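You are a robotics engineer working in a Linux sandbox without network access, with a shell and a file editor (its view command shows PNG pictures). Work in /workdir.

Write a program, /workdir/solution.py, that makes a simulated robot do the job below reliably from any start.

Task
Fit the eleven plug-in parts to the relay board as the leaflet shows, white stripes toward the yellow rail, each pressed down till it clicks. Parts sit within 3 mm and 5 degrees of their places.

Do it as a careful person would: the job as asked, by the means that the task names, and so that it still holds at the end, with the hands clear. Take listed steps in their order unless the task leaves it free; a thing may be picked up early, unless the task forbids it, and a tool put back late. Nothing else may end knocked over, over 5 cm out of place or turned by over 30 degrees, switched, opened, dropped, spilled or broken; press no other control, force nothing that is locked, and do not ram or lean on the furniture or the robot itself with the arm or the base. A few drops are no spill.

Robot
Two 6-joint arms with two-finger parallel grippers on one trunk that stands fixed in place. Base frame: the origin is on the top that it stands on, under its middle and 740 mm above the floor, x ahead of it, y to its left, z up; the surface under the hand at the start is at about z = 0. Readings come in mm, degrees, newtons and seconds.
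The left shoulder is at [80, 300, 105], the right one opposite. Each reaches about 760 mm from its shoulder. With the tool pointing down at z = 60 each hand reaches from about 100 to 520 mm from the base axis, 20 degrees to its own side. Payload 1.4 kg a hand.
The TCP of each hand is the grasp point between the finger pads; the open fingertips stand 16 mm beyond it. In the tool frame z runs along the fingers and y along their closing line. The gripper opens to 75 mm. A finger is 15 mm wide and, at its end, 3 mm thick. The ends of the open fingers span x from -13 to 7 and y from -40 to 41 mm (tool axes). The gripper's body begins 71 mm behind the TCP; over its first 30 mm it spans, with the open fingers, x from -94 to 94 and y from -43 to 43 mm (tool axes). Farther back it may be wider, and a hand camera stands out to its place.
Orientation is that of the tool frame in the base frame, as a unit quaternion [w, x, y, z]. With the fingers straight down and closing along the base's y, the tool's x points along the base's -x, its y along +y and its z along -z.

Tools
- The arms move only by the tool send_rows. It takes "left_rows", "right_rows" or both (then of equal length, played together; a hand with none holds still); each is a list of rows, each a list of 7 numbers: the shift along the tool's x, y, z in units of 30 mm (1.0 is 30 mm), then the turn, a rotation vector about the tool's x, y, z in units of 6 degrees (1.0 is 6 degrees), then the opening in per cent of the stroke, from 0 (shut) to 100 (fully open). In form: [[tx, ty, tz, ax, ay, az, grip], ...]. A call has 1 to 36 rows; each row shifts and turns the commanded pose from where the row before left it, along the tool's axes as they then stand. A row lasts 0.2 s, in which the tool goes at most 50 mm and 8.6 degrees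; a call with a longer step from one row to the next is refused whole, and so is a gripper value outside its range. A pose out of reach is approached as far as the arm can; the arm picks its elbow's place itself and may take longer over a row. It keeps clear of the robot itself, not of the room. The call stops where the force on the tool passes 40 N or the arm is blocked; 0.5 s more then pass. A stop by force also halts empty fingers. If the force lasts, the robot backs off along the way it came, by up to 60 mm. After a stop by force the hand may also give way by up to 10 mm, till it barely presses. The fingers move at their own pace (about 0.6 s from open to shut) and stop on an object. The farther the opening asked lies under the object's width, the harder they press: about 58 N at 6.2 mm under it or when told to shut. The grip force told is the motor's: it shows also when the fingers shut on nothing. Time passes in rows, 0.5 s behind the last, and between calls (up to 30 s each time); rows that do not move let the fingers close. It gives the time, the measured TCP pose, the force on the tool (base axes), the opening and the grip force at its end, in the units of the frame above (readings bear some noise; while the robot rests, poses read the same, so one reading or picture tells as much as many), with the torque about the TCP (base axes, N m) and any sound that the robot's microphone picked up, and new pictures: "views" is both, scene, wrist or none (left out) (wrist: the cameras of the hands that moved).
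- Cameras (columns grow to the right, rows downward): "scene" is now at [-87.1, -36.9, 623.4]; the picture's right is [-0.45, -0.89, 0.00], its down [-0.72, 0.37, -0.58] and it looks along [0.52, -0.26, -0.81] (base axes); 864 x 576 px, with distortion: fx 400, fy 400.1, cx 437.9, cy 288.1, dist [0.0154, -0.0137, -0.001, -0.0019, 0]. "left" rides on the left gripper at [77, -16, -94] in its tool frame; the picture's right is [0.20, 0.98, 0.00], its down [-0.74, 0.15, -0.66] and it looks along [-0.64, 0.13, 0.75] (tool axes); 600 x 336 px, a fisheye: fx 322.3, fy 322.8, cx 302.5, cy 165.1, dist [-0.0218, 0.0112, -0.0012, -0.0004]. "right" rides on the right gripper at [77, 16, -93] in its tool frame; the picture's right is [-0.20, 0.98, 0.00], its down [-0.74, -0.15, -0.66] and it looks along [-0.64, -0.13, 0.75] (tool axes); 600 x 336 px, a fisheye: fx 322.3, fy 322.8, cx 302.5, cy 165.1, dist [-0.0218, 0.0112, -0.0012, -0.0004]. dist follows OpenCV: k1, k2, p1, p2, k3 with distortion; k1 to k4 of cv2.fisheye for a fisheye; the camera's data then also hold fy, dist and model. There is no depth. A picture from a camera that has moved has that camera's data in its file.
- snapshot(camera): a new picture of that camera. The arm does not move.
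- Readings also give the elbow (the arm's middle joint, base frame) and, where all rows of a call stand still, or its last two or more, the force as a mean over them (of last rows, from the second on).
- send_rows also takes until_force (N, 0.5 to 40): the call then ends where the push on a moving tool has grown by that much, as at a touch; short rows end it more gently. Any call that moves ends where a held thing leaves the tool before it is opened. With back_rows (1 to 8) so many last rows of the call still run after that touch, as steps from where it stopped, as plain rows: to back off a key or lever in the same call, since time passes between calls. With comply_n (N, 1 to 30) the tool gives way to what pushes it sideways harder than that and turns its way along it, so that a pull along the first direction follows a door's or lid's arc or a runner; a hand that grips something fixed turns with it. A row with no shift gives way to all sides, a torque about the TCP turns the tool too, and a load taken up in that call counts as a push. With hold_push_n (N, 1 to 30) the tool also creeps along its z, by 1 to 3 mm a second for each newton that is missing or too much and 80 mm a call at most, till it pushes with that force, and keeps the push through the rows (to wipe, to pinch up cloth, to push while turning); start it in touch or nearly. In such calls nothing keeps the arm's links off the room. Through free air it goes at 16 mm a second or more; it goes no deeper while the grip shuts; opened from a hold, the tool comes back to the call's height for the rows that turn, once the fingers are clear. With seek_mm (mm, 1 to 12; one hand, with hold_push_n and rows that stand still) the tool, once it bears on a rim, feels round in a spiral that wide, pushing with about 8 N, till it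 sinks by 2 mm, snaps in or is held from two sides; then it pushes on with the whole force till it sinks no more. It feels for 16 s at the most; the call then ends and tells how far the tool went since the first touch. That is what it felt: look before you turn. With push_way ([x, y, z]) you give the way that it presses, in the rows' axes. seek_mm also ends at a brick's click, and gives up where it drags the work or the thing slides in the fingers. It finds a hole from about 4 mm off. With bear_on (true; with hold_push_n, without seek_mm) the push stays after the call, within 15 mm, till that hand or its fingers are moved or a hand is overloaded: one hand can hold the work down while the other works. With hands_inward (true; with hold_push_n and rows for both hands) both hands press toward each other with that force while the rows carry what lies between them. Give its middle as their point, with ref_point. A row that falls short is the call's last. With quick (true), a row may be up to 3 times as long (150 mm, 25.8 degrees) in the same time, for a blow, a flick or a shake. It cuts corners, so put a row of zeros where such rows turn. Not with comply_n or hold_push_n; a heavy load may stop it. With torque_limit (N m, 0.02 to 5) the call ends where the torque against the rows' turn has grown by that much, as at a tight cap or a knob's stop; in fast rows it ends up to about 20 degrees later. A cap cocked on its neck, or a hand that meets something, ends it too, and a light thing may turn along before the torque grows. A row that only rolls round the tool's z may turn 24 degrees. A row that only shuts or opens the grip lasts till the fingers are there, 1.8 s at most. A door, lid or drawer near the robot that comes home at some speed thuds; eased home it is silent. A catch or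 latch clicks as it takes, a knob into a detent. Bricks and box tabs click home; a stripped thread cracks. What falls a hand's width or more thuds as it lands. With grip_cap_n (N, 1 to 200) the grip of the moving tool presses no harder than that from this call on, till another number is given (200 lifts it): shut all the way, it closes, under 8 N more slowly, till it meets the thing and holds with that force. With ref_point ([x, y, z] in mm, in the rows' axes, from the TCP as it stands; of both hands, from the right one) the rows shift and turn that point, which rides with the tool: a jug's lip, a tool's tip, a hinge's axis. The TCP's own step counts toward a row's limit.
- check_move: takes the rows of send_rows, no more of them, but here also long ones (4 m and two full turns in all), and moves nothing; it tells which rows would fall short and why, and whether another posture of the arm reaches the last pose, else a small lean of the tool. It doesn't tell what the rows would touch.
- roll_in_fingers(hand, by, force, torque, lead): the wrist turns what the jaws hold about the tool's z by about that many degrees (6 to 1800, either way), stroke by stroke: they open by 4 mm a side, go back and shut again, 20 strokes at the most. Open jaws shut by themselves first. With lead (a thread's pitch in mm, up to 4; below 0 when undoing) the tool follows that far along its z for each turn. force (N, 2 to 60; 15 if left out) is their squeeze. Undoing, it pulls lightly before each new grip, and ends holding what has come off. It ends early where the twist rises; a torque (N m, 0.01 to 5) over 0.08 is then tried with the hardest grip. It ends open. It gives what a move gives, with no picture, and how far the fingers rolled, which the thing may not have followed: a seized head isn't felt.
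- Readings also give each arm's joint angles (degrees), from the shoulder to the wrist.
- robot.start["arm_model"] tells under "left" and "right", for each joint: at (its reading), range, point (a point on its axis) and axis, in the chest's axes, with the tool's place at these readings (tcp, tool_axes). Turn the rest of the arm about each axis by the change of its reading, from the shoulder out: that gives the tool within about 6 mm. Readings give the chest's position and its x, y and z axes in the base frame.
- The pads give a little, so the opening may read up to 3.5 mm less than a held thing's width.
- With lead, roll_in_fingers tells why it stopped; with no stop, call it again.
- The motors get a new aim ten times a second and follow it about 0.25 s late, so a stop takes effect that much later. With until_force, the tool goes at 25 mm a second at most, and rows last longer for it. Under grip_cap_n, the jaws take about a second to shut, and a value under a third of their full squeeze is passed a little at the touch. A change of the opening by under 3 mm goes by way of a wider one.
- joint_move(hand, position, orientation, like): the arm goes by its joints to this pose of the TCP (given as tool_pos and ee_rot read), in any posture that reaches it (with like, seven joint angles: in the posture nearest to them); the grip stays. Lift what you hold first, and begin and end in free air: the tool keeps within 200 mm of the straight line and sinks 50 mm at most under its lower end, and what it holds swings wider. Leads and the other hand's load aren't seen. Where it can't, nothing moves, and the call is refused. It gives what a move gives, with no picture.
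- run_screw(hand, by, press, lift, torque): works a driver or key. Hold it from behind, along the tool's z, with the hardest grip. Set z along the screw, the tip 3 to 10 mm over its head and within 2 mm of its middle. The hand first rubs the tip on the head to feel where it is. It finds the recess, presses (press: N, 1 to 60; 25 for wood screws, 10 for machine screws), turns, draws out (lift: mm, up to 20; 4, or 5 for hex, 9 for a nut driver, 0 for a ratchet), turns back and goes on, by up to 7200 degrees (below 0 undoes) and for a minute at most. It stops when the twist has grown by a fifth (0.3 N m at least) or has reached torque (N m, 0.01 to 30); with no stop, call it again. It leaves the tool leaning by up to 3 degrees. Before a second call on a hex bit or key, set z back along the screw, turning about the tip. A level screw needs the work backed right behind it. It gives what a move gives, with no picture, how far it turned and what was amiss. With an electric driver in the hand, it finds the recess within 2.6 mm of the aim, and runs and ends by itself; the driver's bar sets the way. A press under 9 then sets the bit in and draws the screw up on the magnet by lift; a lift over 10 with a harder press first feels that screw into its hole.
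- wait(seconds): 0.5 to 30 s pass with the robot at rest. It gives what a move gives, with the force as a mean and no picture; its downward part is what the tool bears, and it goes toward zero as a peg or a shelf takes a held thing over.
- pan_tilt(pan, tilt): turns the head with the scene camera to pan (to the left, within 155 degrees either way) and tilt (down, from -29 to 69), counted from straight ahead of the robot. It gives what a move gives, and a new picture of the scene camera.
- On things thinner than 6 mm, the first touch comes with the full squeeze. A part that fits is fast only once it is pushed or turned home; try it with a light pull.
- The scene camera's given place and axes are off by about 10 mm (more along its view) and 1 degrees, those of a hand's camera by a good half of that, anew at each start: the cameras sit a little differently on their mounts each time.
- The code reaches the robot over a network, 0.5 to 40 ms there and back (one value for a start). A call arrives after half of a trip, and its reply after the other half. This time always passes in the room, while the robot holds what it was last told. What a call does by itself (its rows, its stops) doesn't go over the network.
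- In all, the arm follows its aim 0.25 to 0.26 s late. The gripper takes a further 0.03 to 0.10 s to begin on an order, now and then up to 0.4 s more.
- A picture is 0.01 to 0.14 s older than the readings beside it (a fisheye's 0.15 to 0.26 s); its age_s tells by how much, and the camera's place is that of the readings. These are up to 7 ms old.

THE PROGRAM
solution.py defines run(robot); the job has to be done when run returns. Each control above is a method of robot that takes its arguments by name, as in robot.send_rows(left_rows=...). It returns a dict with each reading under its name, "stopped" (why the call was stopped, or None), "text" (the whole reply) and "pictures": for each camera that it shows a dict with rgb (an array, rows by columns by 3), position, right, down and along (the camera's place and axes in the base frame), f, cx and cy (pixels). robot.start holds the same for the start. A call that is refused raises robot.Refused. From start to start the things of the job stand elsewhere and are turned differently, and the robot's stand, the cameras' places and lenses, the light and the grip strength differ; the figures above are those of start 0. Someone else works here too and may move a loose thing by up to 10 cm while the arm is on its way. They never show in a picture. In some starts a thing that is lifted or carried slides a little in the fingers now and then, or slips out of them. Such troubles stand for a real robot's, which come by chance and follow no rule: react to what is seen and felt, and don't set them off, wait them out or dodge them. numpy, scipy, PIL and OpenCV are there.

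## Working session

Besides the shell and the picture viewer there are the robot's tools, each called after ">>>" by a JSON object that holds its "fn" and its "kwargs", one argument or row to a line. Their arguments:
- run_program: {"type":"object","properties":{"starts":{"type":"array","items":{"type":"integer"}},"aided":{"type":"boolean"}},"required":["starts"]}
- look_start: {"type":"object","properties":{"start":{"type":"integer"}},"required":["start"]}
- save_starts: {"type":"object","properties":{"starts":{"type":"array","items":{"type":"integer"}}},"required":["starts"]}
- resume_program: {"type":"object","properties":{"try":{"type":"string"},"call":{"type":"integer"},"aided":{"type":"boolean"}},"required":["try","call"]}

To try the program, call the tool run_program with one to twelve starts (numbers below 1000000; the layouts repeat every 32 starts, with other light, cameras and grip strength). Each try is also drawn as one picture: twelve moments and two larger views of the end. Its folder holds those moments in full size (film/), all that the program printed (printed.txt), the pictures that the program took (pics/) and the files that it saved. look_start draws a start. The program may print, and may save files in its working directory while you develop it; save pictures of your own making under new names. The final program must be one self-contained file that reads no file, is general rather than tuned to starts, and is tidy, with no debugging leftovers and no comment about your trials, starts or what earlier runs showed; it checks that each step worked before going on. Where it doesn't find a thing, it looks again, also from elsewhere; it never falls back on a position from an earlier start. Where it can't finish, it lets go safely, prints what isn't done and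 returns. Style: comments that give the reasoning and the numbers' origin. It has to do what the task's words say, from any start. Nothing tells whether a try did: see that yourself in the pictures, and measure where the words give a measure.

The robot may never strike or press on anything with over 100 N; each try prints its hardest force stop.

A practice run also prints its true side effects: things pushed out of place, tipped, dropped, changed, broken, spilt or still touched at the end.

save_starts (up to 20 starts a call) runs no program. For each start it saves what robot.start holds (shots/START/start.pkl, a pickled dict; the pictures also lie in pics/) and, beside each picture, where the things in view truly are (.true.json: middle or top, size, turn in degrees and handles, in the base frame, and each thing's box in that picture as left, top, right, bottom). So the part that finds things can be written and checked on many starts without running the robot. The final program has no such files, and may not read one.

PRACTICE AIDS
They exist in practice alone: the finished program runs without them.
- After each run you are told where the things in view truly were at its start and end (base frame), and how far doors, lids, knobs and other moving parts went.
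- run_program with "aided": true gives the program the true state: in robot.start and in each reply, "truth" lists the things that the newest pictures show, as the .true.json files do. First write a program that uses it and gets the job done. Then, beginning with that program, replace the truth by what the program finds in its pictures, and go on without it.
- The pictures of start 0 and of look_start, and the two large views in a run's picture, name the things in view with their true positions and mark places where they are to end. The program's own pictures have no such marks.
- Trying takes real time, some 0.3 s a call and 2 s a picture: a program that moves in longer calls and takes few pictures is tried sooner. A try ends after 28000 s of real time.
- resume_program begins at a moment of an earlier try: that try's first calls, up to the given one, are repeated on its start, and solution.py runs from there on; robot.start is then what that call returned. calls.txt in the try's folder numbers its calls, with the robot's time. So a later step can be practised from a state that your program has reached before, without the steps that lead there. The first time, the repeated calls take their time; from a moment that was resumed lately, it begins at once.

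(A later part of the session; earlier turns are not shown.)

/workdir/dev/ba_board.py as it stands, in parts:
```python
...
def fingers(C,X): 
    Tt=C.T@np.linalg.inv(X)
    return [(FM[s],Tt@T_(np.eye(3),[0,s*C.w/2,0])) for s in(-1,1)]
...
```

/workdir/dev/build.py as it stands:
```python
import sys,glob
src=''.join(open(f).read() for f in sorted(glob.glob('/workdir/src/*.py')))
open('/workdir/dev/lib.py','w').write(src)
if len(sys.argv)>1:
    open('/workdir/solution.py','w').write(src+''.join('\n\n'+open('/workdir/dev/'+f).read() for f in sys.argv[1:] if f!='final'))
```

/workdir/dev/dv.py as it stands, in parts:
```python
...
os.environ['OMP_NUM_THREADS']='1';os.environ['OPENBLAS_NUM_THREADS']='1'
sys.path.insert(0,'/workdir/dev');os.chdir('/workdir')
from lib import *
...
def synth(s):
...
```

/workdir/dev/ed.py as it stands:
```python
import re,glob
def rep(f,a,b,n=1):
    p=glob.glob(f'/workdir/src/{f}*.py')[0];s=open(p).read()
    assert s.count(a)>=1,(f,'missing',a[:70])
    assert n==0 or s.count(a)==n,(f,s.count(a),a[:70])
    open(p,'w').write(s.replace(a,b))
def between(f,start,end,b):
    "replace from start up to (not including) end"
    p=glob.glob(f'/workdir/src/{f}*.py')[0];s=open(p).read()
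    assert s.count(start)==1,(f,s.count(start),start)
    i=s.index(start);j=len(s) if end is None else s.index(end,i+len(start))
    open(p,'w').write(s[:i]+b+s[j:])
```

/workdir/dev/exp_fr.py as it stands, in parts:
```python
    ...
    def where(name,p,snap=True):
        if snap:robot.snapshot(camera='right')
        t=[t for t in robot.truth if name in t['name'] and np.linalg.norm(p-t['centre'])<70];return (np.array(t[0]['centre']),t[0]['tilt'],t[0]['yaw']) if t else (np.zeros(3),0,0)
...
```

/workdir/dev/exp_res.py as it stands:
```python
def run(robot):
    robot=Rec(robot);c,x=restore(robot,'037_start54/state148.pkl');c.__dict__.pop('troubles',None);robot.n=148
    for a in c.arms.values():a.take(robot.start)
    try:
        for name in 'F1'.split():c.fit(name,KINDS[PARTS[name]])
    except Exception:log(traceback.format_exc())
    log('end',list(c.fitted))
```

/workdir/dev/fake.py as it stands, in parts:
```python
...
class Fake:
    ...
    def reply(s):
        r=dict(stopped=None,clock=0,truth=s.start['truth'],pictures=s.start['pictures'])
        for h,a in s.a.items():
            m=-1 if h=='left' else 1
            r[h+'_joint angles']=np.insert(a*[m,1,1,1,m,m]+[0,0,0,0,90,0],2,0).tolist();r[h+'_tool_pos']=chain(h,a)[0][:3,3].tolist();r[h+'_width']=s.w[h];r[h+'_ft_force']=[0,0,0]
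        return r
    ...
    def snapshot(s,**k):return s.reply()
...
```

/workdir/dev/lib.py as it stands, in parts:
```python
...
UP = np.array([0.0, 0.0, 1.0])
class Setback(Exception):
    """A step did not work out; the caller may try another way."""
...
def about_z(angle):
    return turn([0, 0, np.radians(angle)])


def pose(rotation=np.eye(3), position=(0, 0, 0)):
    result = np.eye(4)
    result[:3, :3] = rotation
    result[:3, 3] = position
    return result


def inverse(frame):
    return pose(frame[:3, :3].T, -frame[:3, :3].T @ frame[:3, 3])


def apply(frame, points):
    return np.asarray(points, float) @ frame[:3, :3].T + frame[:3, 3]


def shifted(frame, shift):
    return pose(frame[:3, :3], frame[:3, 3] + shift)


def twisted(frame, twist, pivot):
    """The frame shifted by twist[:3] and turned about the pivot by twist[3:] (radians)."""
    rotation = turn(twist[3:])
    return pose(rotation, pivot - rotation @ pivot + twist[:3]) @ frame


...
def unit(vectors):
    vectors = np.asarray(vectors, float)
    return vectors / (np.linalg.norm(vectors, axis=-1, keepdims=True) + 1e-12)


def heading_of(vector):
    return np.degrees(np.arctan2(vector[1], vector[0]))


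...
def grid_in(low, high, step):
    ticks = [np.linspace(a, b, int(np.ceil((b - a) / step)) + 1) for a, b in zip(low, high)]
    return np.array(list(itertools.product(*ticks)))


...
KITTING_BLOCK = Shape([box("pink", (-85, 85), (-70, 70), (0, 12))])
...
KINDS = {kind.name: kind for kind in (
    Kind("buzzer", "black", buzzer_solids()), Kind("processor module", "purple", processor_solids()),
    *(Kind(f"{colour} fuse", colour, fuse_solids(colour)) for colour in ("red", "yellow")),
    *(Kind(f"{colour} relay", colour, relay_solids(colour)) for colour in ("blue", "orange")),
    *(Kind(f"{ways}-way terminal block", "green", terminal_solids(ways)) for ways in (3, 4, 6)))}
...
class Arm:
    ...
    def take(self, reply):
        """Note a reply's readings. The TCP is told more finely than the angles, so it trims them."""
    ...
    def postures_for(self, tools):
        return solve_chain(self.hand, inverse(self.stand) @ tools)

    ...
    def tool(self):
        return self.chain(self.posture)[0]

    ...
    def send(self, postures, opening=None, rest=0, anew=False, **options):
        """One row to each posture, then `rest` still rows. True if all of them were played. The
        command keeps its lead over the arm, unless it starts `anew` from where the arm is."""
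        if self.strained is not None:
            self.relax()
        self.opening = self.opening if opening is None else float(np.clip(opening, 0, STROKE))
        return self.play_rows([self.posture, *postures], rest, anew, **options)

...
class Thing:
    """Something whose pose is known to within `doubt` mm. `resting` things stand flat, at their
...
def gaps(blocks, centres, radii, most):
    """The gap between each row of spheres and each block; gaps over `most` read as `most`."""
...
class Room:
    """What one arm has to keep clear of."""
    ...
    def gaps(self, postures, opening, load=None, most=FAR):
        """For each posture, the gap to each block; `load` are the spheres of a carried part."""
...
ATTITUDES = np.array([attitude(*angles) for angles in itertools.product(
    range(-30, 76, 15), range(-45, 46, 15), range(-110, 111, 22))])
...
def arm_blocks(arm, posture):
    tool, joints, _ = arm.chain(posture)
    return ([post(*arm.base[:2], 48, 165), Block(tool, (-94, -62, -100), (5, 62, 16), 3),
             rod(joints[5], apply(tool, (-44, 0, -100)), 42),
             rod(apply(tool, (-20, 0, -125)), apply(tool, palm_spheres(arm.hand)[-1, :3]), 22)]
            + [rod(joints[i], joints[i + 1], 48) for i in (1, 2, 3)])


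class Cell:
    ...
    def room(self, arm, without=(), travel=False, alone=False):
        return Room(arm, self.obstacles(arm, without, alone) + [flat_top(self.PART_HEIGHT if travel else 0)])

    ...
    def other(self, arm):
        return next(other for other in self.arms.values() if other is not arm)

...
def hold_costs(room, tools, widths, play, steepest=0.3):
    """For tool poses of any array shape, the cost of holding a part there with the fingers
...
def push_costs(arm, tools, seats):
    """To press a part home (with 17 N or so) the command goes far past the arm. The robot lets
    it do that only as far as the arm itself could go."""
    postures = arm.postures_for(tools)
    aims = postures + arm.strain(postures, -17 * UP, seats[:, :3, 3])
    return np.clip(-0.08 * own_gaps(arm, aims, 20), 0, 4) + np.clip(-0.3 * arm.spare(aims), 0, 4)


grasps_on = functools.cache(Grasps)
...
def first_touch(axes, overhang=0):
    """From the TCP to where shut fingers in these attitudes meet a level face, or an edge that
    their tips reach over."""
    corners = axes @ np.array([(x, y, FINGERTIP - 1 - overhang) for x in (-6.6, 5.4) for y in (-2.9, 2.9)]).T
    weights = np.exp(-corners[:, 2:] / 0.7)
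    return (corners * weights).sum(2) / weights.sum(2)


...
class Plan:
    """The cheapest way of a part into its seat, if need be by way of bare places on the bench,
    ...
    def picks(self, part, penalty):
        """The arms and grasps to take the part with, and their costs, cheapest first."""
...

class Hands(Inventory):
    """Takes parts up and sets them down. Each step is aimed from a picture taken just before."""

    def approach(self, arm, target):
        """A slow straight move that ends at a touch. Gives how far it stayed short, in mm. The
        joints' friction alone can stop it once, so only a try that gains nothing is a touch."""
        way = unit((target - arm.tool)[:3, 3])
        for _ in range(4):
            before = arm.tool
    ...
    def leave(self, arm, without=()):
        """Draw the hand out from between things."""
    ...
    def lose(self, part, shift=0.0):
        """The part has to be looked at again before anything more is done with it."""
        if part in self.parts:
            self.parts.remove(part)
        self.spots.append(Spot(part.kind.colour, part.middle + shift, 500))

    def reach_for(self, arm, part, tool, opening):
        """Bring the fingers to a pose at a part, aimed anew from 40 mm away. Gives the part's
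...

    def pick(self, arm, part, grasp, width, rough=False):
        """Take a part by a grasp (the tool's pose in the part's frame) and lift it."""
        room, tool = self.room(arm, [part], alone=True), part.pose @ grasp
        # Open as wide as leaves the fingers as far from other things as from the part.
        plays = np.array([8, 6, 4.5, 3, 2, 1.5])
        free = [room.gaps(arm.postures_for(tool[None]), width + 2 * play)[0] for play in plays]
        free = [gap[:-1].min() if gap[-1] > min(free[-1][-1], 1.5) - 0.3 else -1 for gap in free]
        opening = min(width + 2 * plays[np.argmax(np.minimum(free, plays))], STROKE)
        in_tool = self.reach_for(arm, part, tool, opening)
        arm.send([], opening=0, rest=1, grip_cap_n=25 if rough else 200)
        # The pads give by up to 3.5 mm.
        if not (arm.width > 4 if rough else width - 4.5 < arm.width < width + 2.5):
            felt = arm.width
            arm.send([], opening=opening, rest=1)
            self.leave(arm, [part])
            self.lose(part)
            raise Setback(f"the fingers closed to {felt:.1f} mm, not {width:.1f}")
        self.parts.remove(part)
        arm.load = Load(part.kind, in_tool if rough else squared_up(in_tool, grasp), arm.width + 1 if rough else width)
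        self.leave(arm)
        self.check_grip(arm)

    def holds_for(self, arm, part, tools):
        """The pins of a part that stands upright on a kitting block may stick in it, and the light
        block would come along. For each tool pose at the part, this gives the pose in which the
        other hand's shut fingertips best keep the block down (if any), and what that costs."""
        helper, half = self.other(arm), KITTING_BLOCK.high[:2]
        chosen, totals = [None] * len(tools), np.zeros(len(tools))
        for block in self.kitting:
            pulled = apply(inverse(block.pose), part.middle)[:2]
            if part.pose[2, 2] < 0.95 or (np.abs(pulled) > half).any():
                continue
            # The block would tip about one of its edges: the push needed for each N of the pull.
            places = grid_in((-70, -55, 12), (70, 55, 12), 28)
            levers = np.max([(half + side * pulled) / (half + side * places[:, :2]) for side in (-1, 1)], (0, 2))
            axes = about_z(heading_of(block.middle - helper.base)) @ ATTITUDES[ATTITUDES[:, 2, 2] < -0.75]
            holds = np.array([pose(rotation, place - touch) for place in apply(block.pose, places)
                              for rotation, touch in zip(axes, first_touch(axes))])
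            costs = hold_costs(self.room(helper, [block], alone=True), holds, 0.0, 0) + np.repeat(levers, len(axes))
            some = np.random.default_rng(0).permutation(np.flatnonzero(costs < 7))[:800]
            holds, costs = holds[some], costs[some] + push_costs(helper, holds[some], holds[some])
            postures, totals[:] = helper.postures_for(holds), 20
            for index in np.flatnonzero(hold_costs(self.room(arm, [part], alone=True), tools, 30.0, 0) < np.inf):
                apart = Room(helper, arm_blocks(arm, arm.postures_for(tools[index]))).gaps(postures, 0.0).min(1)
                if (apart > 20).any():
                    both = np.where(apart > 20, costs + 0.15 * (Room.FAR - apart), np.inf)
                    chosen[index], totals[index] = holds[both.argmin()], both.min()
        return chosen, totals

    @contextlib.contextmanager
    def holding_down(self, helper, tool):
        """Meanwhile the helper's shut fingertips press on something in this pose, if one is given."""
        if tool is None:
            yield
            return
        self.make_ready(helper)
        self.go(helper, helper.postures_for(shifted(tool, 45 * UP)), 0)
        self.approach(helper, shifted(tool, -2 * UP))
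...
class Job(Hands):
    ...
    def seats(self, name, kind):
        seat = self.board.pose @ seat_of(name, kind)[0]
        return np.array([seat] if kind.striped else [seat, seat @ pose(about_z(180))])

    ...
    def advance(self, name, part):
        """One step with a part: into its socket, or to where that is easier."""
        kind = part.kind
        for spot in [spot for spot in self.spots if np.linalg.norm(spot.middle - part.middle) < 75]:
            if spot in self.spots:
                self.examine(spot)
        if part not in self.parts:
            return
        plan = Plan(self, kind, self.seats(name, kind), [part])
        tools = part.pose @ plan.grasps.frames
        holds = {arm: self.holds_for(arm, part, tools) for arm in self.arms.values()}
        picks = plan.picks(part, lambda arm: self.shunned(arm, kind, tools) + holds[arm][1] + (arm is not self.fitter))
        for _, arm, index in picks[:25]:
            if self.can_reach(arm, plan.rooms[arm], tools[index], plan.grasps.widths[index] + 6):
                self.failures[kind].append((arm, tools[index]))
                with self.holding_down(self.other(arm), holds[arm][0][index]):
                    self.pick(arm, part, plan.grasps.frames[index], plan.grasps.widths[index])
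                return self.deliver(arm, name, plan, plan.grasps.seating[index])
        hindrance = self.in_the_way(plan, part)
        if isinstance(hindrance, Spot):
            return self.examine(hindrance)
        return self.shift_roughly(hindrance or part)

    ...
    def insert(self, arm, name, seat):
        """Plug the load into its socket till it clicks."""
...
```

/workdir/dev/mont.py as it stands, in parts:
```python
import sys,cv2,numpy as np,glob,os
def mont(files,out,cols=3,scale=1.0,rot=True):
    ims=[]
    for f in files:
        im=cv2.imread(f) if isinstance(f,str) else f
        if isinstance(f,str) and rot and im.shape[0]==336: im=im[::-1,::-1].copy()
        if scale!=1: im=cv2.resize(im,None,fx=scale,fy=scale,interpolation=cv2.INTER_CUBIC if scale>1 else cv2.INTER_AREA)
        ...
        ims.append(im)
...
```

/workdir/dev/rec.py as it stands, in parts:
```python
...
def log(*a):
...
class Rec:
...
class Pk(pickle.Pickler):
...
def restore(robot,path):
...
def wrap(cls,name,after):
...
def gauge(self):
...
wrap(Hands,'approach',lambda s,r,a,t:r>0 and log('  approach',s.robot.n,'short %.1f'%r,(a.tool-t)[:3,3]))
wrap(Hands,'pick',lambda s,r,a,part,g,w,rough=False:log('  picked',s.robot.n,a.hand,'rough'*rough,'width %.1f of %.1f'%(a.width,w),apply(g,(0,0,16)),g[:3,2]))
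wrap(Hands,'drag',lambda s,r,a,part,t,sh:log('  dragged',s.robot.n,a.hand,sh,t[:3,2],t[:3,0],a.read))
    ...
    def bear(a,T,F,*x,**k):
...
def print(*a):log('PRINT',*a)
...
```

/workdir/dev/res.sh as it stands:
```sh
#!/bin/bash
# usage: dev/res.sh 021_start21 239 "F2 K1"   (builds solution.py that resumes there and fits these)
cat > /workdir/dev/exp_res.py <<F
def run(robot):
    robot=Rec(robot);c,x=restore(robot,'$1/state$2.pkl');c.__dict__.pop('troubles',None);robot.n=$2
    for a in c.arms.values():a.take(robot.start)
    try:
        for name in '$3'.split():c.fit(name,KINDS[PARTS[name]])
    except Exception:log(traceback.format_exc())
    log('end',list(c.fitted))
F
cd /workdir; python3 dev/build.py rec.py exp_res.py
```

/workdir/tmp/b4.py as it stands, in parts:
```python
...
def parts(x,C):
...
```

```bash
cd /workdir; cat src/70_grasp.py src/74_plan.py
```

```text
# ---------------------------------------------------------------------- choosing a grasp

# How far the fingers lean from a part's upright, about their closing line. Close over the bench
# the hand can lean 38 degrees toward its heel, and 53 toward its camera if the fingertips are
# 19 mm up. So only one lean lets it stand a thin part up.
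STANDING_UP = -52.5
LEANS = [*range(-180, -60, 15), *range(-60, 61, 5), *range(75, 180, 15), STANDING_UP]


def sides_of(kind):
    """The pairs of faces that the fingers can close on: heading of the faces, their middle, the
    width across them, their length, and their lowest and highest z."""
    (wide, deep, _), heights = np.ptp(kind.bulk, axis=0), (kind.bulk[:, 2].min(), kind.bulk[:, 2].max())
    sides = [(heading, np.zeros(3), *((wide, deep) if heading % 180 else (deep, wide)), heights)
             for heading in (0, 90, 180, 270)]
    if kind.name == "buzzer":
        # Its can is round: the pads meet it along a line, from any side.
        can = kind.shape.solids[2][1]
        sides += [(heading, can.mean(0) * [1, 1, 0], np.ptp(can[:, 0]), 8, (heights[1], can[:, 2].max()))
                  for heading in range(0, 360, 30)]
    return sides


class Grasps:
    """All grasps on a kind of part: the tool's poses in the part's frame, the widths held, and
    costs that rise as the pads get less to hold. `seating` ones stay above a socket's rim."""

    def __init__(self, kind):
        rim = next(seat_of(name, kind)[1] for name in PARTS if PARTS[name] == kind.name)
        entries = [entry for side in sides_of(kind) for lean in LEANS for entry in self.on_side(side, lean, rim)]
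        self.frames, self.widths, self.costs, self.seating = (np.array(column) for column in zip(*entries))

    @staticmethod
    def on_side(side, lean, rim):
        """For one lean, the best place of the fingertips under each set of limits."""
        heading, middle, width, length, (bottom, top) = side
        on_can = middle.any()
        if on_can and (abs(lean) > 50 or lean % 10):
            return
        axes = about_y(lean) @ np.diag([-1.0, 1, -1])
        face, tips = (np.array(list(itertools.product(np.arange(-half, half + 0.1, step), [0], heights)))
                      for half, step, heights in ((length / 2 - 0.5, 1.0, np.arange(bottom + 0.5, top, 1.0)),
                                                  (length / 2 // 1 + 3, 1.0, np.arange(bottom - 2, top, 0.75))))
        x, _, z = np.moveaxis((face - tips[:, None]) @ axes, -1, 0)
        # The pad is 14 mm wide and is counted from 1 to 26 mm behind the fingertip.
        covered = (x > -8) & (x < 6) & (z < -1) & (z > -26)
        area = covered.sum(1)
        merit = np.minimum(area, 240) + 0.1 * area - 14 * np.abs(covered @ face[:, 0]) / np.maximum(area, 1)
        outline = tips[:, None] + np.array([(5.6, 0, 0), (-6.6, 0, 0), (-29.6, 0, -29)]) @ axes.T
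        lowest, farthest = outline[..., 2].min(1), (-np.sign(lean) * outline[..., 0]).max(1)
        above_rim = lowest > max(rim + 1.5, bottom + 1 if on_can else 0)
        standing, lying = lowest > 2, farthest < length / 2 - (0.5 if length < 10 else 2)
        shallow = np.where(covered, z, 0).min(1) > -10
        limits = [above_rim] * (abs(lean) <= 60) + [standing & shallow] * (abs(lean) <= 60 and lean % 10 == 0)
        if abs(lean) >= 30 and not on_can:
            limits += [above_rim & lying] * (abs(lean) <= 60) + [lying] * (lean % 15 == 0)
        if lean == STANDING_UP:
            limits = [lying & (tips[:, 2] > 18.5)]
        for best in {np.argmax(np.where(limit, merit, -999)) for limit in limits}:
            if area[best] >= 36 and merit[best] > 10:
                frame = pose(about_z(heading), middle) @ pose(axes, tips[best] - FINGERTIP * axes[:, 2])
                yield frame, width, 12 / np.sqrt(area[best]), above_rim[best] and abs(lean) <= 60


def hold_costs(room, tools, widths, play, steepest=0.3):
    """For tool poses of any array shape, the cost of holding a part there with the fingers
    `play` mm off each side; infinite where the arm cannot get there or something is in the way."""
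    arm = room.arm
    postures = arm.postures_for(tools)
    spare = arm.spare(postures)
    costs = np.full(spare.shape, np.inf)
    possible = (spare > 3) & (tools[..., 2, 2] < -steepest)
    possible[possible] = (carried(tools[possible], room.palm)[..., 2] - room.palm[:, 3]).min(1) > room.PALM_MARGIN
    widths = np.broadcast_to(widths, spare.shape)
    for width in np.unique(widths[possible]):
        chosen = possible & (widths == width)
        found = room.gaps(postures[chosen], width + 2 * play, most=12)
        own = own_gaps(arm, postures[chosen], width + 2 * play)
        # The last block is the bench, which the fingertips may graze.
        gap = np.minimum(found[:, :-1].min(1), (own - 1) / 3)
        costs[chosen] = np.where((gap > 0.2) & (found[:, -1] > 0.1), 2.5 / (np.maximum(gap, 0) + 1), np.inf)
    # The arm is surer with its joints off their ends and its fingers near upright.
    return costs + 0.08 * np.maximum(15 - spare, 0) + 1.5 * (1 + tools[..., 2, 2])


def push_costs(arm, tools, seats):
    """To press a part home (with 17 N or so) the command goes far past the arm. The robot lets
    it do that only as far as the arm itself could go."""
    postures = arm.postures_for(tools)
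    aims = postures + arm.strain(postures, -17 * UP, seats[:, :3, 3])
    return np.clip(-0.08 * own_gaps(arm, aims, 20), 0, 4) + np.clip(-0.3 * arm.spare(aims), 0, 4)


grasps_on = functools.cache(Grasps)


def way_out(room, tool, opening, load=None, distance=40):
    """The end of the freest straight way from a tool pose, or None. Empty fingers leave a part
    sideways to their closing line; a load goes straight up where the arm can do that."""
    back, up = -tool[:3, 2], UP if load else unit(UP - tool[:3, 1] * tool[2, 1])
    found = []
    for rank, way in enumerate((up, unit(up + back), back)):
        line = np.array([shifted(tool, step * way) for step in np.linspace(0, distance, 9)])
        postures = room.arm.postures_for(line)
        free = room.clearance(postures, opening, load and load.spheres, most=4)
        if room.arm.spare(postures).min() > 1.5 and free[1:].min() > min(free[0], 1) - 0.5:
            found.append((free[1:].mean() - rank * (1 if load else 0.1), rank, line[-1]))
    return max(found)[2] if found else None


def squared_up(in_tool, grasp):
    """Closing, the pads turn a part's faces square to them and bring it to their middle."""
    across, point = in_tool[:3, :3] @ grasp[:3, 1], apply(in_tool @ grasp, (0, 0, 8))
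    return twisted(in_tool, np.r_[0, -point[1], 0, rotvec_of(turn_between(across, [0, 1, 0]))], point)


class Load:
    """A part in a hand: its pose in the tool frame, and the width at which it is held."""

    def __init__(self, kind, in_tool, width):
        self.kind, self.in_tool, self.width = kind, in_tool, width

    @property
    def spheres(self):
        return shape_spheres(self.kind.shape, self.in_tool)

    def body(self, tool):
        return self.kind.shape, tool @ self.in_tool

# ------------------------------------------------------------------- planning a part's way

class Plan:
    """The cheapest way of a part into its seat, if need be by way of bare places on the bench,
    where it is set down to be taken anew or by the other hand."""

    REGRASP = 3.0       # what one more setting down costs, next to the costs of `hold_costs`
    PLAY = 3.0          # the least room between an open finger and the part

    def __init__(self, cell, kind, seats, without=()):
        self.cell, self.kind, self.seats, self.grasps = cell, kind, seats, grasps_on(kind)
        self.rooms = {arm: cell.room(arm, without, alone=True) for arm in cell.arms.values()}
        self.seating = {}
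        for arm in self.rooms:
            costs = np.where(self.grasps.seating, self.holding(arm, seats), np.inf)
            seat, grasp = np.nonzero(costs < np.inf)
            costs[seat, grasp] += push_costs(arm, seats[seat] @ self.grasps.frames[grasp], seats[seat])
            self.seating[arm] = costs.min(0)

    def holding(self, arm, frames):
        """Costs of holding the part in each of these poses (rows) by each grasp (columns)."""
        return hold_costs(self.rooms[arm], frames[:, None] @ self.grasps.frames, self.grasps.widths, self.PLAY)

    def stops(self):
        """Poses in which the part can be set down, the cost of going on from each, and for each
        arm the cost of bringing it there, and on, by each grasp."""
        kind, frames, risks = self.kind, [], []
        # A fuse cannot stand on its blades, and a part on its top gains nothing.
        ways = [way for way in kind.lying[:5] if kind.striped or abs(way[2, 0]) < 0.1 and way[2, 2] < 0.5]
        for place, way, heading in itertools.product(self.cell.bare_places(), ways, range(0, 360, 15)):
            axes = about_z(heading) @ way
            middle, lowest = axes @ kind.shape.middle, (kind.shape.hull @ axes[2]).min()
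            frames.append(pose(axes, place - (*middle[:2], lowest)))
            risks.append(self.REGRASP + (way[2, 2] < 0.5))
        frames = np.array(frames).reshape(-1, 4, 4)
        holds = {arm: self.holding(arm, frames) for arm in self.rooms}
        onward = self.seating
        for _ in range(3):
            values = risks + np.min([(holds[arm] + self.grasps.costs + onward[arm]).min(1) for arm in holds], 0)
            onward = {arm: np.minimum(self.seating[arm], (holds[arm] + values[:, None]).min(0, initial=np.inf))
                      for arm in holds}
        return frames, values, onward

    def picks(self, part, penalty):
        """The arms and grasps to take the part with, and their costs, cheapest first."""
        here = {arm: self.holding(arm, part.pose[None])[0] + self.grasps.costs + penalty(arm) for arm in self.rooms}
        costs = {arm: here[arm] + self.seating[arm] for arm in here}
        # A way by a bare place costs 7 or so at the least; it need not be planned if it cannot win.
        if min(cost.min() for cost in costs.values()) > 7:
            costs = {arm: here[arm] + self.stops[2][arm] for arm in here}
        return sorted(((cost[index], arm, index) for arm, cost in costs.items()
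                       for index in np.flatnonzero(cost < np.inf)), key=lambda entry: entry[0])

    def destinations(self, arm, load, may_seat=True):
        """Where a part, held as it is, can go: (is a seat, pose), the best first."""
        def costs(frames):
            return hold_costs(self.rooms[arm], frames @ inverse(load.in_tool), load.width, self.PLAY - 1)

        seating = costs(self.seats) if may_seat else np.full(len(self.seats), np.inf)
        for index in np.argsort(seating + push_costs(arm, self.seats @ inverse(load.in_tool), self.seats)):
            if seating[index] < 6:
                yield True, self.seats[index]
        frames, values, _ = self.stops
        # If the fingertips reach the bench first, the part can drop the last 2 mm.
        staging = np.minimum(costs(frames), costs(pose(position=2 * UP) @ frames) + 1) + np.minimum(values, 100)
        for index in np.argsort(staging)[:20]:
            if staging[index] < np.inf:
                yield False, frames[index]
```

```bash
cd /workdir; export OMP_NUM_THREADS=1 OPENBLAS_NUM_THREADS=1; cat > dev/exp_k.py <<'E'
def run(robot):
    robot=Rec(robot);c,x=restore(robot,'038_start54/state242.pkl');robot.n=179
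    for a in c.arms.values():a.take(robot.start);a.aim=a.reading;a.opening=0;a.strained=None
    L,R=c.arms['left'],c.arms['right'];L.opening=75;L.load=None;R.parked=True
    def tell(t):
        r=robot.snapshot(camera='left')
        log(t,'L',L.tool[:3,3],L.force,L.reply['left_moment'],L.width,'R',R.tool[:3,3],R.force,[(q['name'][:4],q['centre'],q['yaw'],q['tilt']) for q in robot.truth if q['name'][:3] in('red','kit')],L.reply['stopped'])
    try:
        R.bear([R.tool]*2,[-5*UP,-12*UP],(0,0,16))
        kind=KINDS['red fuse'];F=gauge(c)@pose(about_z(46),(255,62,7))
        part=Thing(kind,kind.shape,F,False,1.0);c.parts.append(part);c.spots=[s for s in c.spots if s.colour!='red']
        g=grasps_on(kind);tools=F@g.frames
        costs=hold_costs(c.room(L,[part]),tools,g.widths,3)+g.costs+100*(g.widths<20)
        i=costs.argmin();log(costs[i],g.frames[i],g.widths[i])
        it=c.reach_for(L,part,tools[i],42)
        L.send([],opening=0,rest=1,grip_cap_n=200)
        tell('start')
        T0=L.tool;F=T0@it
        pivot=apply(F,(0,0,5))
        log('axis',F[:3,1])
        for ang in (5,10,15,20,25,10,0,-10,-15,-20,-25,0):
            T=shifted(twisted(T0,np.r_[0,0,0,np.radians(ang)*F[:3,1]],pivot),0*UP)
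            L.bear([T],[0*UP],it[:3,3],rest=2);tell('tilt %d'%ang)
    except Exception:log(traceback.format_exc())
E
python3 dev/build.py rec.py exp_k.py
```

```text
(no output)
```

>>> {"fn": "resume_program", "kwargs": {
  "try": "038_start54",
  "call": 179,
  "aided": true
}}

```text
start 54: the program ran to its end; ended at 434 s after 32 calls; force stops 0; side effects: wj pad0 is still touched; wj fuse0 is still touched; picture: runs/040_start54/film.png
truly, at the start (base frame, mm): blue relay middle [238.0, -197.0, 19.0], turned 16.0 degrees; orange relay middle [298.0, -273.0, 19.0], turned 115.0 degrees; orange relay middle [123.0, 60.0, 19.0], turned 57.0 degrees; blue relay middle [607.0, -264.0, 19.0], turned 161.0 degrees; red fuse middle [255.0, 62.0, 21.0], turned 46.0 degrees; yellow fuse middle [550.0, -508.0, 5.0], turned 165.0 degrees; processor module middle [746.0, -504.0, 13.0], turned -33.0 degrees; plug-in buzzer middle [221.0, -135.0, 16.0], turned -166.0 degrees; three-way terminal block middle [703.0, -456.0, 13.0], turned 168.0 degrees; six-way terminal block middle [494.0, -474.0, 13.0], turned 72.0 degrees; four-way terminal block middle [316.0, 180.0, 13.0], turned 139.0 degrees; leaflet middle [587.0, 78.0, 133.0], turned -54.0 degrees; kitting block middle [265.0, 4.0, 6.0], turned -44.0 degrees
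truly, at the end (base frame, mm): blue relay middle [238.0, -197.0, 19.0], turned 16.0 degrees; orange relay middle [298.0, -273.0, 19.0], turned 115.0 degrees; orange relay middle [123.0, 60.0, 19.0], turned 57.0 degrees; blue relay middle [607.0, -264.0, 19.0], turned 161.0 degrees; red fuse middle [254.0, 60.0, 25.0], turned 47.0 degrees; processor module middle [470.0, -217.0, 39.0], turned -45.0 degrees; three-way terminal block middle [703.0, -456.0, 13.0], turned 168.0 degrees; four-way terminal block middle [316.0, 180.0, 13.0], turned 139.0 degrees; kitting block middle [265.0, 4.0, 6.0], turned -44.0 degrees; leaflet middle [578.0, 18.0, 133.0], turned -43.0 degrees
```

```bash
cd /workdir; cat runs/040_start54/log.txt
```

```text
1.4713058438099873 [[ 0.   1.  -0.   0. ]
 [ 1.  -0.  -0.2  0.8]
 [-0.2  0.  -1.  32.3]
 [ 0.   0.   0.   1. ]] 30.0
  recheck 1 [ 1.3 -0.7  2.   0.2  0.  -1.5] 0.96/0.78/710 red fuse [256.3  61.3  23. ] yaw 45 tilt 0 | true red fuse [255.0, 62.0, 21.0] 45.0 0
start L [267.8  57.7  40.8] [0.  0.  0.2] [0.0, -0.02, 0.1] 29.3 R [293.9 -58.3  17.9] [-1.   2.4 26.3] [('red ', [255.0, 62.0, 21.0], 46.0, 0), ('kitt', [265.0, 4.0, 6.0], -44.0, 0)] None
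axis [-0.7  0.7  0. ]
tilt 5 L [268.5  58.5  40.1] [ 0.2 -1.8  0.1] [0.07, -0.1, 0.14] 29.6 R [293.9 -58.3  17.9] [-1.   2.4 26.3] [('red ', [255.0, 62.0, 21.0], 46.0, 2), ('kitt', [265.0, 4.0, 6.0], -44.0, 0)] None
tilt 10 L [269.7  59.5  40. ] [-1.2 -1.8 -0.2] [0.22, -0.24, 0.12] 29.6 R [293.9 -58.3  17.9] [-1.   2.4 26.3] [('red ', [256.0, 62.0, 21.0], 46.0, 5), ('kitt', [265.0, 4.0, 6.0], -44.0, 0)] None
tilt 15 L [270.6  60.5  39.5] [-3.5 -2.   0.7] [0.27, -0.41, 0.14] 29.6 R [293.9 -58.3  17.9] [-1.   2.4 26.3] [('red ', [256.0, 63.0, 21.0], 46.0, 7), ('kitt', [265.0, 4.0, 6.0], -44.0, 0)] None
tilt 20 L [271.7  62.1  39.4] [-3.  -2.2  0.7] [0.42, -0.37, 0.04] 29.9 R [293.9 -58.3  17.9] [-1.   2.4 26.3] [('red ', [257.0, 63.0, 22.0], 46.0, 10), ('kitt', [265.0, 4.0, 6.0], -44.0, 0)] None
tilt 25 L [273.   63.6  39.9] [-4.6 -1.7  1.3] [0.35, -0.42, 0.07] 30.6 R [293.9 -58.3  17.9] [-1.   2.4 26.3] [('red ', [257.0, 64.0, 23.0], 46.0, 12), ('kitt', [265.0, 4.0, 6.0], -44.0, 0)] None
tilt 10 L [271.1  61.5  41.7] [2.6 0.4 2. ] [-0.01, 0.09, 0.06] 29.5 R [293.9 -58.3  17.9] [-1.   2.4 26.3] [('red ', [257.0, 63.0, 23.0], 46.0, 10), ('kitt', [265.0, 4.0, 6.0], -44.0, 0)] None
tilt 0 L [268.7  59.5  40.6] [1.  1.7 1.7] [-0.07, 0.07, 0.08] 29.5 R [293.9 -58.3  17.9] [-1.   2.4 26.3] [('red ', [256.0, 63.0, 23.0], 45.0, 6), ('kitt', [265.0, 4.0, 6.0], -44.0, 0)] None
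tilt -10 L [265.3  56.   40.8] [0.2 1.6 0.4] [-0.08, 0.14, 0.16] 29.5 R [293.9 -58.3  17.9] [-1.   2.4 26.3] [('red ', [254.0, 61.0, 23.0], 46.0, 4), ('kitt', [265.0, 4.0, 6.0], -44.0, 0)] None
tilt -15 L [263.5  54.   40.4] [-0.9  4.5  0.4] [-0.08, 0.14, 0.2] 29.5 R [293.9 -58.3  17.9] [-1.   2.4 26.3] [('red ', [254.0, 60.0, 23.0], 46.0, 9), ('kitt', [265.0, 4.0, 6.0], -44.0, 0)] None
tilt -20 L [262.   52.5  40.5] [2.7 2.5 0.7] [-0.28, 0.41, 0.2] 29.5 R [293.9 -58.3  17.9] [-1.   2.4 26.3] [('red ', [253.0, 59.0, 23.0], 46.0, 12), ('kitt', [265.0, 4.0, 6.0], -44.0, 0)] None
tilt -25 L [260.1  50.5  41.5] [0.6 1.5 2.7] [-0.2, 0.17, 0.28] 29.9 R [293.9 -58.3  17.9] [-1.   2.4 26.3] [('red ', [252.0, 59.0, 24.0], 47.0, 17), ('kitt', [265.0, 4.0, 6.0], -44.0, 0)] None
tilt 0 L [266.2  55.1  40. ] [-3.8 -0.5  3.1] [0.29, -0.38, 0.2] 29.3 R [293.9 -58.3  17.9] [-1.   2.4 26.3] [('red ', [254.0, 60.0, 25.0], 47.0, 6), ('kitt', [265.0, 4.0, 6.0], -44.0, 0)] None
```

```bash
cd /workdir; export OMP_NUM_THREADS=1 OPENBLAS_NUM_THREADS=1; cat > tmp/e1.py <<'E'
import sys;sys.path.insert(0,'/workdir/dev')
from ed import *
rep('78','''    def pick(self, arm, part, grasp, width, rough=False):''','''    def pick(self, arm, part, grasp, width, rough=False, stuck=False):''')
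rep('78','''        # The pads give by up to 3.5 mm.
        if not (arm.width > 4 if rough else width - 4.5 < arm.width < width + 2.5):
            felt = arm.width
            arm.send([], opening=opening, rest=1)
            self.leave(arm, [part])
            self.lose(part)
            raise Setback(f"the fingers closed to {felt:.1f} mm, not {width:.1f}")
''','''        # The pads give by up to 3.5 mm.
        felt = arm.width
        holds = felt > 4 if rough else width - 4.5 < felt < width + 2.5
        if not holds or stuck and not self.work_loose(arm, in_tool[:3, 3]):
            arm.send([], opening=opening, rest=1)
            self.leave(arm, [part])
            self.lose(part)
            raise Setback("the part does not come loose" if holds else f"the fingers closed to {felt:.1f} mm, not {width:.1f}")
''')
between('78','    def holds_for(self','    @contextlib.contextmanager','''    def work_loose(self, arm, foot):
        """Rock a gripped part from end to end about its foot (in the tool frame) while drawing
        lightly: each swing lifts the pins of one end. True once it is above its pins' length."""
        start = arm.tool
        for angle in 8 * (25, 0, -25, 0):
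            risen = (apply(arm.tool, foot) - apply(start, foot))[2]
            if risen > 10 and angle or arm.width < 4:
                return arm.width > 4
            level = shifted(start, max(risen, 0) * UP)
            arm.bear([rocked(level, apply(level, foot), angle)], [5 * UP], foot, rest=2)
        return False

    def holds_for(self, arm, part, grasps):
        """The pins of a part that stands upright on a kitting block may stick in it, and the light
        block would come along. For each grasp this gives the pose in which the other hand's shut
        fingertips best keep the block down (None if there is no need), and what that costs."""
        helper, half, tools = self.other(arm), KITTING_BLOCK.high[:2], part.pose @ grasps.frames
        chosen, totals = [None] * len(tools), np.zeros(len(tools))
        for block in self.kitting:
            pulled = apply(inverse(block.pose), part.middle)[:2]
            if part.pose[2, 2] < 0.9 or (np.abs(pulled) > half).any():
                continue
            # The block would tip about one of its edges: the push needed for each N of the pull.
            places = grid_in((-70, -55, 12), (70, 55, 12), 28)
            levers = np.max([(half + side * pulled) / (half + side * places[:, :2]) for side in (-1, 1)], (0, 2))
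            axes = about_z(heading_of(block.middle - helper.base)) @ ATTITUDES[ATTITUDES[:, 2, 2] < -0.75]
            holds = np.array([pose(rotation, place - touch) for place in apply(block.pose, places)
                              for rotation, touch in zip(axes, first_touch(axes))])
            costs = hold_costs(self.room(helper, [block], alone=True), holds, 0.0, 0) + np.repeat(levers, len(axes))
            some = np.random.default_rng(0).permutation(np.flatnonzero(costs < 7))[:800]
            holds, costs = holds[some], costs[some] + push_costs(helper, holds[some], holds[some])
            postures, totals[:] = helper.postures_for(holds), 20
            # Only the widest grasps have the leverage to rock a part.
            swings = np.array([[rocked(tool, part.pose[:3, 3], angle) for angle in (-20, 0, 20)] for tool in tools])
            own = hold_costs(self.room(arm, [part], alone=True), swings, grasps.widths[:, None], 0).max(1)
            for index in np.flatnonzero((own < np.inf) & (grasps.widths == grasps.widths.max())):
                blocks = [each for posture in arm.postures_for(swings[index]) for each in arm_blocks(arm, posture)]
                apart = Room(helper, blocks).gaps(postures, 0.0).min(1)
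                if (apart > 10).any():
                    both = np.where(apart > 10, costs + 0.15 * (Room.FAR - apart), np.inf)
                    chosen[index], totals[index] = holds[both.argmin()], both.min()
        return chosen, totals

''')
rep('78','''class Hands(Inventory):''','''def rocked(tool, pivot, angle):
    """A tool pose tilted about a point, toward one of its fingers."""
    return twisted(tool, np.r_[0, 0, 0, np.radians(angle) * unit(np.cross(tool[:3, 1], UP))], pivot)


class Hands(Inventory):''')
rep('82','self.holds_for(arm, part, tools)','self.holds_for(arm, part, plan.grasps)')
rep('82','''                with self.holding_down(self.other(arm), holds[arm][0][index]):
                    self.pick(arm, part, plan.grasps.frames[index], plan.grasps.widths[index])
''','''                hold = holds[arm][0][index]
                with self.holding_down(self.other(arm), hold):
                    self.pick(arm, part, plan.grasps.frames[index], plan.grasps.widths[index], stuck=hold is not None)
''')
E
python3 tmp/e1.py; sed -i 's/lambda s,r,a,part,g,w,rough=False:log/lambda s,r,a,part,g,w,rough=False,stuck=False:log/' dev/rec.py
cat >> dev/rec.py <<'E'
wrap(Hands,'work_loose',lambda s,r,a,f:log('  loose',s.robot.n,r,a.width,[(q['name'][:4],q['centre'],q['yaw'],q['tilt']) for q in s.robot.truth or [] if q['name'][:3] in('red','kit')]))
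E
python3 dev/build.py rec.py; cat > tmp/k2.py <<'E'
import sys;sys.path.insert(0,'/workdir/dev')
from dv import *
c=synth(22);part=[p for p in c.parts if p.kind.name=='red fuse'][0];part.pose=shifted(part.pose,11*UP)
g=grasps_on(part.kind)
plan=Plan(c,part.kind,c.seats('F1',part.kind),[part])
t=time.time();holds={a:c.holds_for(a,part,g) for a in c.arms.values()};print(time.time()-t)
for a,h in holds.items():print(a.hand,(h[1]<20).sum(),h[1].min())
for cost,a,i in plan.picks(part,lambda a:holds[a][1])[:10]:
    h=holds[a][0][i];print(cost,a.hand,i,g.widths[i],g.frames[i][:3,2],g.seating[i],plan.seating[a][i],h is not None and [apply(inverse(k.pose)@h,(0,0,16)) for k in c.kitting][:2])
E
python3 tmp/k2.py
```

```text
5.570414781570435
left 16 3.6167987542412936
right 0 20.0
14.715783405426597 left 249 30.0 [-0.   -0.79 -0.61] False inf [array([40.  , 32.71, 14.54])]
14.836737366974532 left 195 30.0 [-0.   -0.82 -0.57] True inf [array([ 36.83, -31.1 ,  13.51])]
15.00903343694367 left 198 30.0 [-0.   -0.77 -0.64] True inf [array([40.45,  3.17, 13.27])]
21.79800638712535 right 29 9.4 [ 0.  0. -1.] True 0.5115717688440096 False
21.83474823826038 right 27 9.4 [ 0.17  0.   -0.98] True 0.46495163709175097 False
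21.881988190431006 right 30 9.4 [ 0.  0. -1.] True 0.7226929412928547 False
21.963186687977945 right 26 9.4 [ 0.17  0.   -0.98] True 0.7375083199087415 False
21.984322724158943 right 28 9.4 [ 0.09  0.   -1.  ] True 0.8032287743660198 False
21.994625634339535 right 25 9.4 [ 0.26  0.   -0.97] True 0.69873705829701 False
22.008127858532397 right 24 9.4 [ 0.34  0.   -0.94] True 0.5313144691515806 False
```

```bash
cd /workdir; export OMP_NUM_THREADS=1 OPENBLAS_NUM_THREADS=1; cat > tmp/e1.py <<'E'
import sys;sys.path.insert(0,'/workdir/dev')
from ed import *
rep('78','postures, totals[:] = helper.postures_for(holds), 20','postures, totals[:] = helper.postures_for(holds), 40')
E
python3 tmp/e1.py; dev/res.sh 037_start54 148 "F1"
```

```text
(no output)
```

>>> {"fn": "resume_program", "kwargs": {
  "try": "037_start54",
  "call": 148,
  "aided": true
}}

```text
start 54: the program ran to its end; ended at 804 s after 211 calls; force stops 0; side effects: none; picture: runs/041_start54/film.png
truly, at the start (base frame, mm): blue relay middle [238.0, -197.0, 19.0], turned 16.0 degrees; orange relay middle [298.0, -273.0, 19.0], turned 115.0 degrees; orange relay middle [123.0, 60.0, 19.0], turned 57.0 degrees; blue relay middle [607.0, -264.0, 19.0], turned 161.0 degrees; red fuse middle [255.0, 62.0, 21.0], turned 46.0 degrees; yellow fuse middle [550.0, -508.0, 5.0], turned 165.0 degrees; processor module middle [746.0, -504.0, 13.0], turned -33.0 degrees; plug-in buzzer middle [221.0, -135.0, 16.0], turned -166.0 degrees; three-way terminal block middle [703.0, -456.0, 13.0], turned 168.0 degrees; six-way terminal block middle [494.0, -474.0, 13.0], turned 72.0 degrees; four-way terminal block middle [316.0, 180.0, 13.0], turned 139.0 degrees; leaflet middle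 [587.0, 78.0, 133.0], turned -54.0 degrees; kitting block middle [265.0, 4.0, 6.0], turned -44.0 degrees
truly, at the end (base frame, mm): blue relay middle [238.0, -197.0, 19.0], turned 16.0 degrees; orange relay middle [298.0, -273.0, 19.0], turned 115.0 degrees; blue relay middle [607.0, -264.0, 19.0], turned 161.0 degrees; red fuse middle [385.0, -132.0, 40.0], turned 135.0 degrees; yellow fuse middle [550.0, -508.0, 5.0], turned 165.0 degrees; processor module middle [470.0, -217.0, 39.0], turned -45.0 degrees; plug-in buzzer middle [510.0, -265.0, 41.0], turned -45.0 degrees; three-way terminal block middle [703.0, -456.0, 13.0], turned 168.0 degrees; four-way terminal block middle [316.0, 180.0, 13.0], turned 139.0 degrees; leaflet middle [578.0, 18.0, 133.0], turned -43.0 degrees; kitting block middle [633.0, -385.0, 6.0], turned -45.0 degrees; kitting block middle [107.0, 124.0, 20.0], turned -142.0 degrees
```

```bash
cd /workdir; cut -c1-220 runs/041_start54/log.txt | head -50
```

```text
== F1 call 148 pic 0 t 0 cpu 1
calibrated left 5 pic 5 [0. 3. 1. 1. 2.] [ 9.7 -9.3 -3.   0.2 -1.1  0.1] [ 0.4  0.2  0.3 -0.7 -1.6 -0.3]
inspect 7 red [270.2  64.9  24. ] -> red fuse [255.8  62.   25.3] yaw 46 tilt 0 | true red fuse [255.0, 62.0, 21.0] 46.0 0
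  approach 178 short 2.1 [-0.8  1.5  3.2]
  recheck 8 [-0.4 -0.  -1.8 -0.6 -0.3 -0.9] 0.99/0.92/690 red fuse [255.3  62.   23.5] yaw 45 tilt 1 | true red fuse [255.0, 62.0, 21.0] 45.0 0
  loose 189 True 29.4 [('red ', [248.0, 55.0, 38.0], 45.0, 4), ('kitt', [257.0, -2.0, 18.0], -45.0, 5)]
  picked 191 left  width 29.4 of 30.0 [ 0.   0.  18.8] [-0.  -0.8 -0.6]
  load 9 True [-0.2  0.4 -1.2 -1.2  0.7  1.9] 0.79/0.35/678 0.83/0.33/688
   ! 197 {'stopped': '31 (left hand): the arm was blocked; the commanded pose is now the measured one', 'the left forearm leant on something, up to 10 N': ''}
 X 197 9 set_down the red fuse has slipped out 0.83/0.33/688
PRINT setback at F1: the red fuse has slipped out
   ! 198 {'the left forearm leant on something, up to 6 N': ''}
inspect 15 red [162.1 113.   12. ] -> None
inspect 18 red [162.1 113.   12. ] -> red fuse [156.3 122.4  47.4] yaw -50 tilt 10 | true red fuse [158.0, 122.0, 45.0] -50.0 10
inspect 20 red [149.7 116.5  24. ] -> None
  approach 241 short 8.1 [ 5.5 -0.3 11.3]
 X 245 21 recheck the red fuse is not where it was 0.11/0.13/74
 X 245 21 pick the red fuse is not where it was 0.11/0.13/74
PRINT setback at F1: the red fuse is not where it was
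inspect 27 red [178.2 109.8  24. ] -> None
inspect 30 red [178.2 109.8  24. ] -> red fuse [157.3 122.1  47.8] yaw -50 tilt 10 | true red fuse [158.0, 122.0, 45.0] -50.0 10
inspect 32 red [194.9 115.8  24. ] -> None
  approach 290 short 12.7 [ 2.5 -0.5 15.3]
  recheck 33 [ 2.   0.4  0.   0.4 -1.2 -1.2] 0.81/0.71/439 red fuse [159.3 122.5  47.9] yaw -51 tilt 11 | true red fuse [158.0, 122.0, 44.0] -51.0 10
  loose 308 True 28.7 [('red ', [152.0, 119.0, 74.0], -55.0, 9), ('kitt', [107.0, 124.0, 20.0], -142.0, 10)]
  picked 310 left  width 28.7 of 30.0 [0. 0. 9.] [-0.  -0.7 -0.7]
  load 34 True [ 0.4 -0.7  0.7 -2.2 -0.9  2.8] 0.65/0.92/395 0.84/0.77/397
  load 35 True [-0.2  0.1  0.1  0.1 -0.6  0.1] 0.80/0.91/471 0.79/0.68/426
  approach 325 short 7.1 [-2.2 -2.1  9. ]
  recheck 36 [-1.2 -0.8  3.6  0.1  1.4  1.8] 0.73/0.86/574 red fuse [  61.7 -105.7    7.5] yaw 106 tilt 89 | true red fuse [63.0, -105.0, 5.0] 107.0 88
  set down 329
  recheck 37 [ 1.6  1.   0.2  0.1 -0.   0.4] 0.95/0.86/914 red fuse [  63.3 -104.8    7.7] yaw 107 tilt 89 | true red fuse [63.0, -105.0, 5.0] 107.0 88
  picked 337 right  width 29.4 of 30.0 [ 0.   1.  19.5] [-0.  -0.8 -0.6]
  load 38 True [ 0.1  0.   0.1 -0.2 -0.1  0.1] 0.94/0.79/883 0.94/0.77/878
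  load 39 True [ 0.1 -0.1  0.2  0.1 -1.9 -0.1] 0.90/0.93/882 0.91/0.73/857
  load 40 True [-0.   0.1  0.3  0.1 -0.8 -0.2] 0.91/0.97/905 0.77/0.46/813
  push 353 red fuse True 3:5.4 o3:4.7 7:1.8 12:-2.8! end [-2.1 -2.6 -3.1 -1.2  1.   0.4] F [ 0.3  0.8 10.4] z [ 0.5  0.5 -0.7]
  seated 41 red fuse True 0.65/0.83/688 0.65/0.83/689
end ['BZ1', 'U1', 'F1']
```

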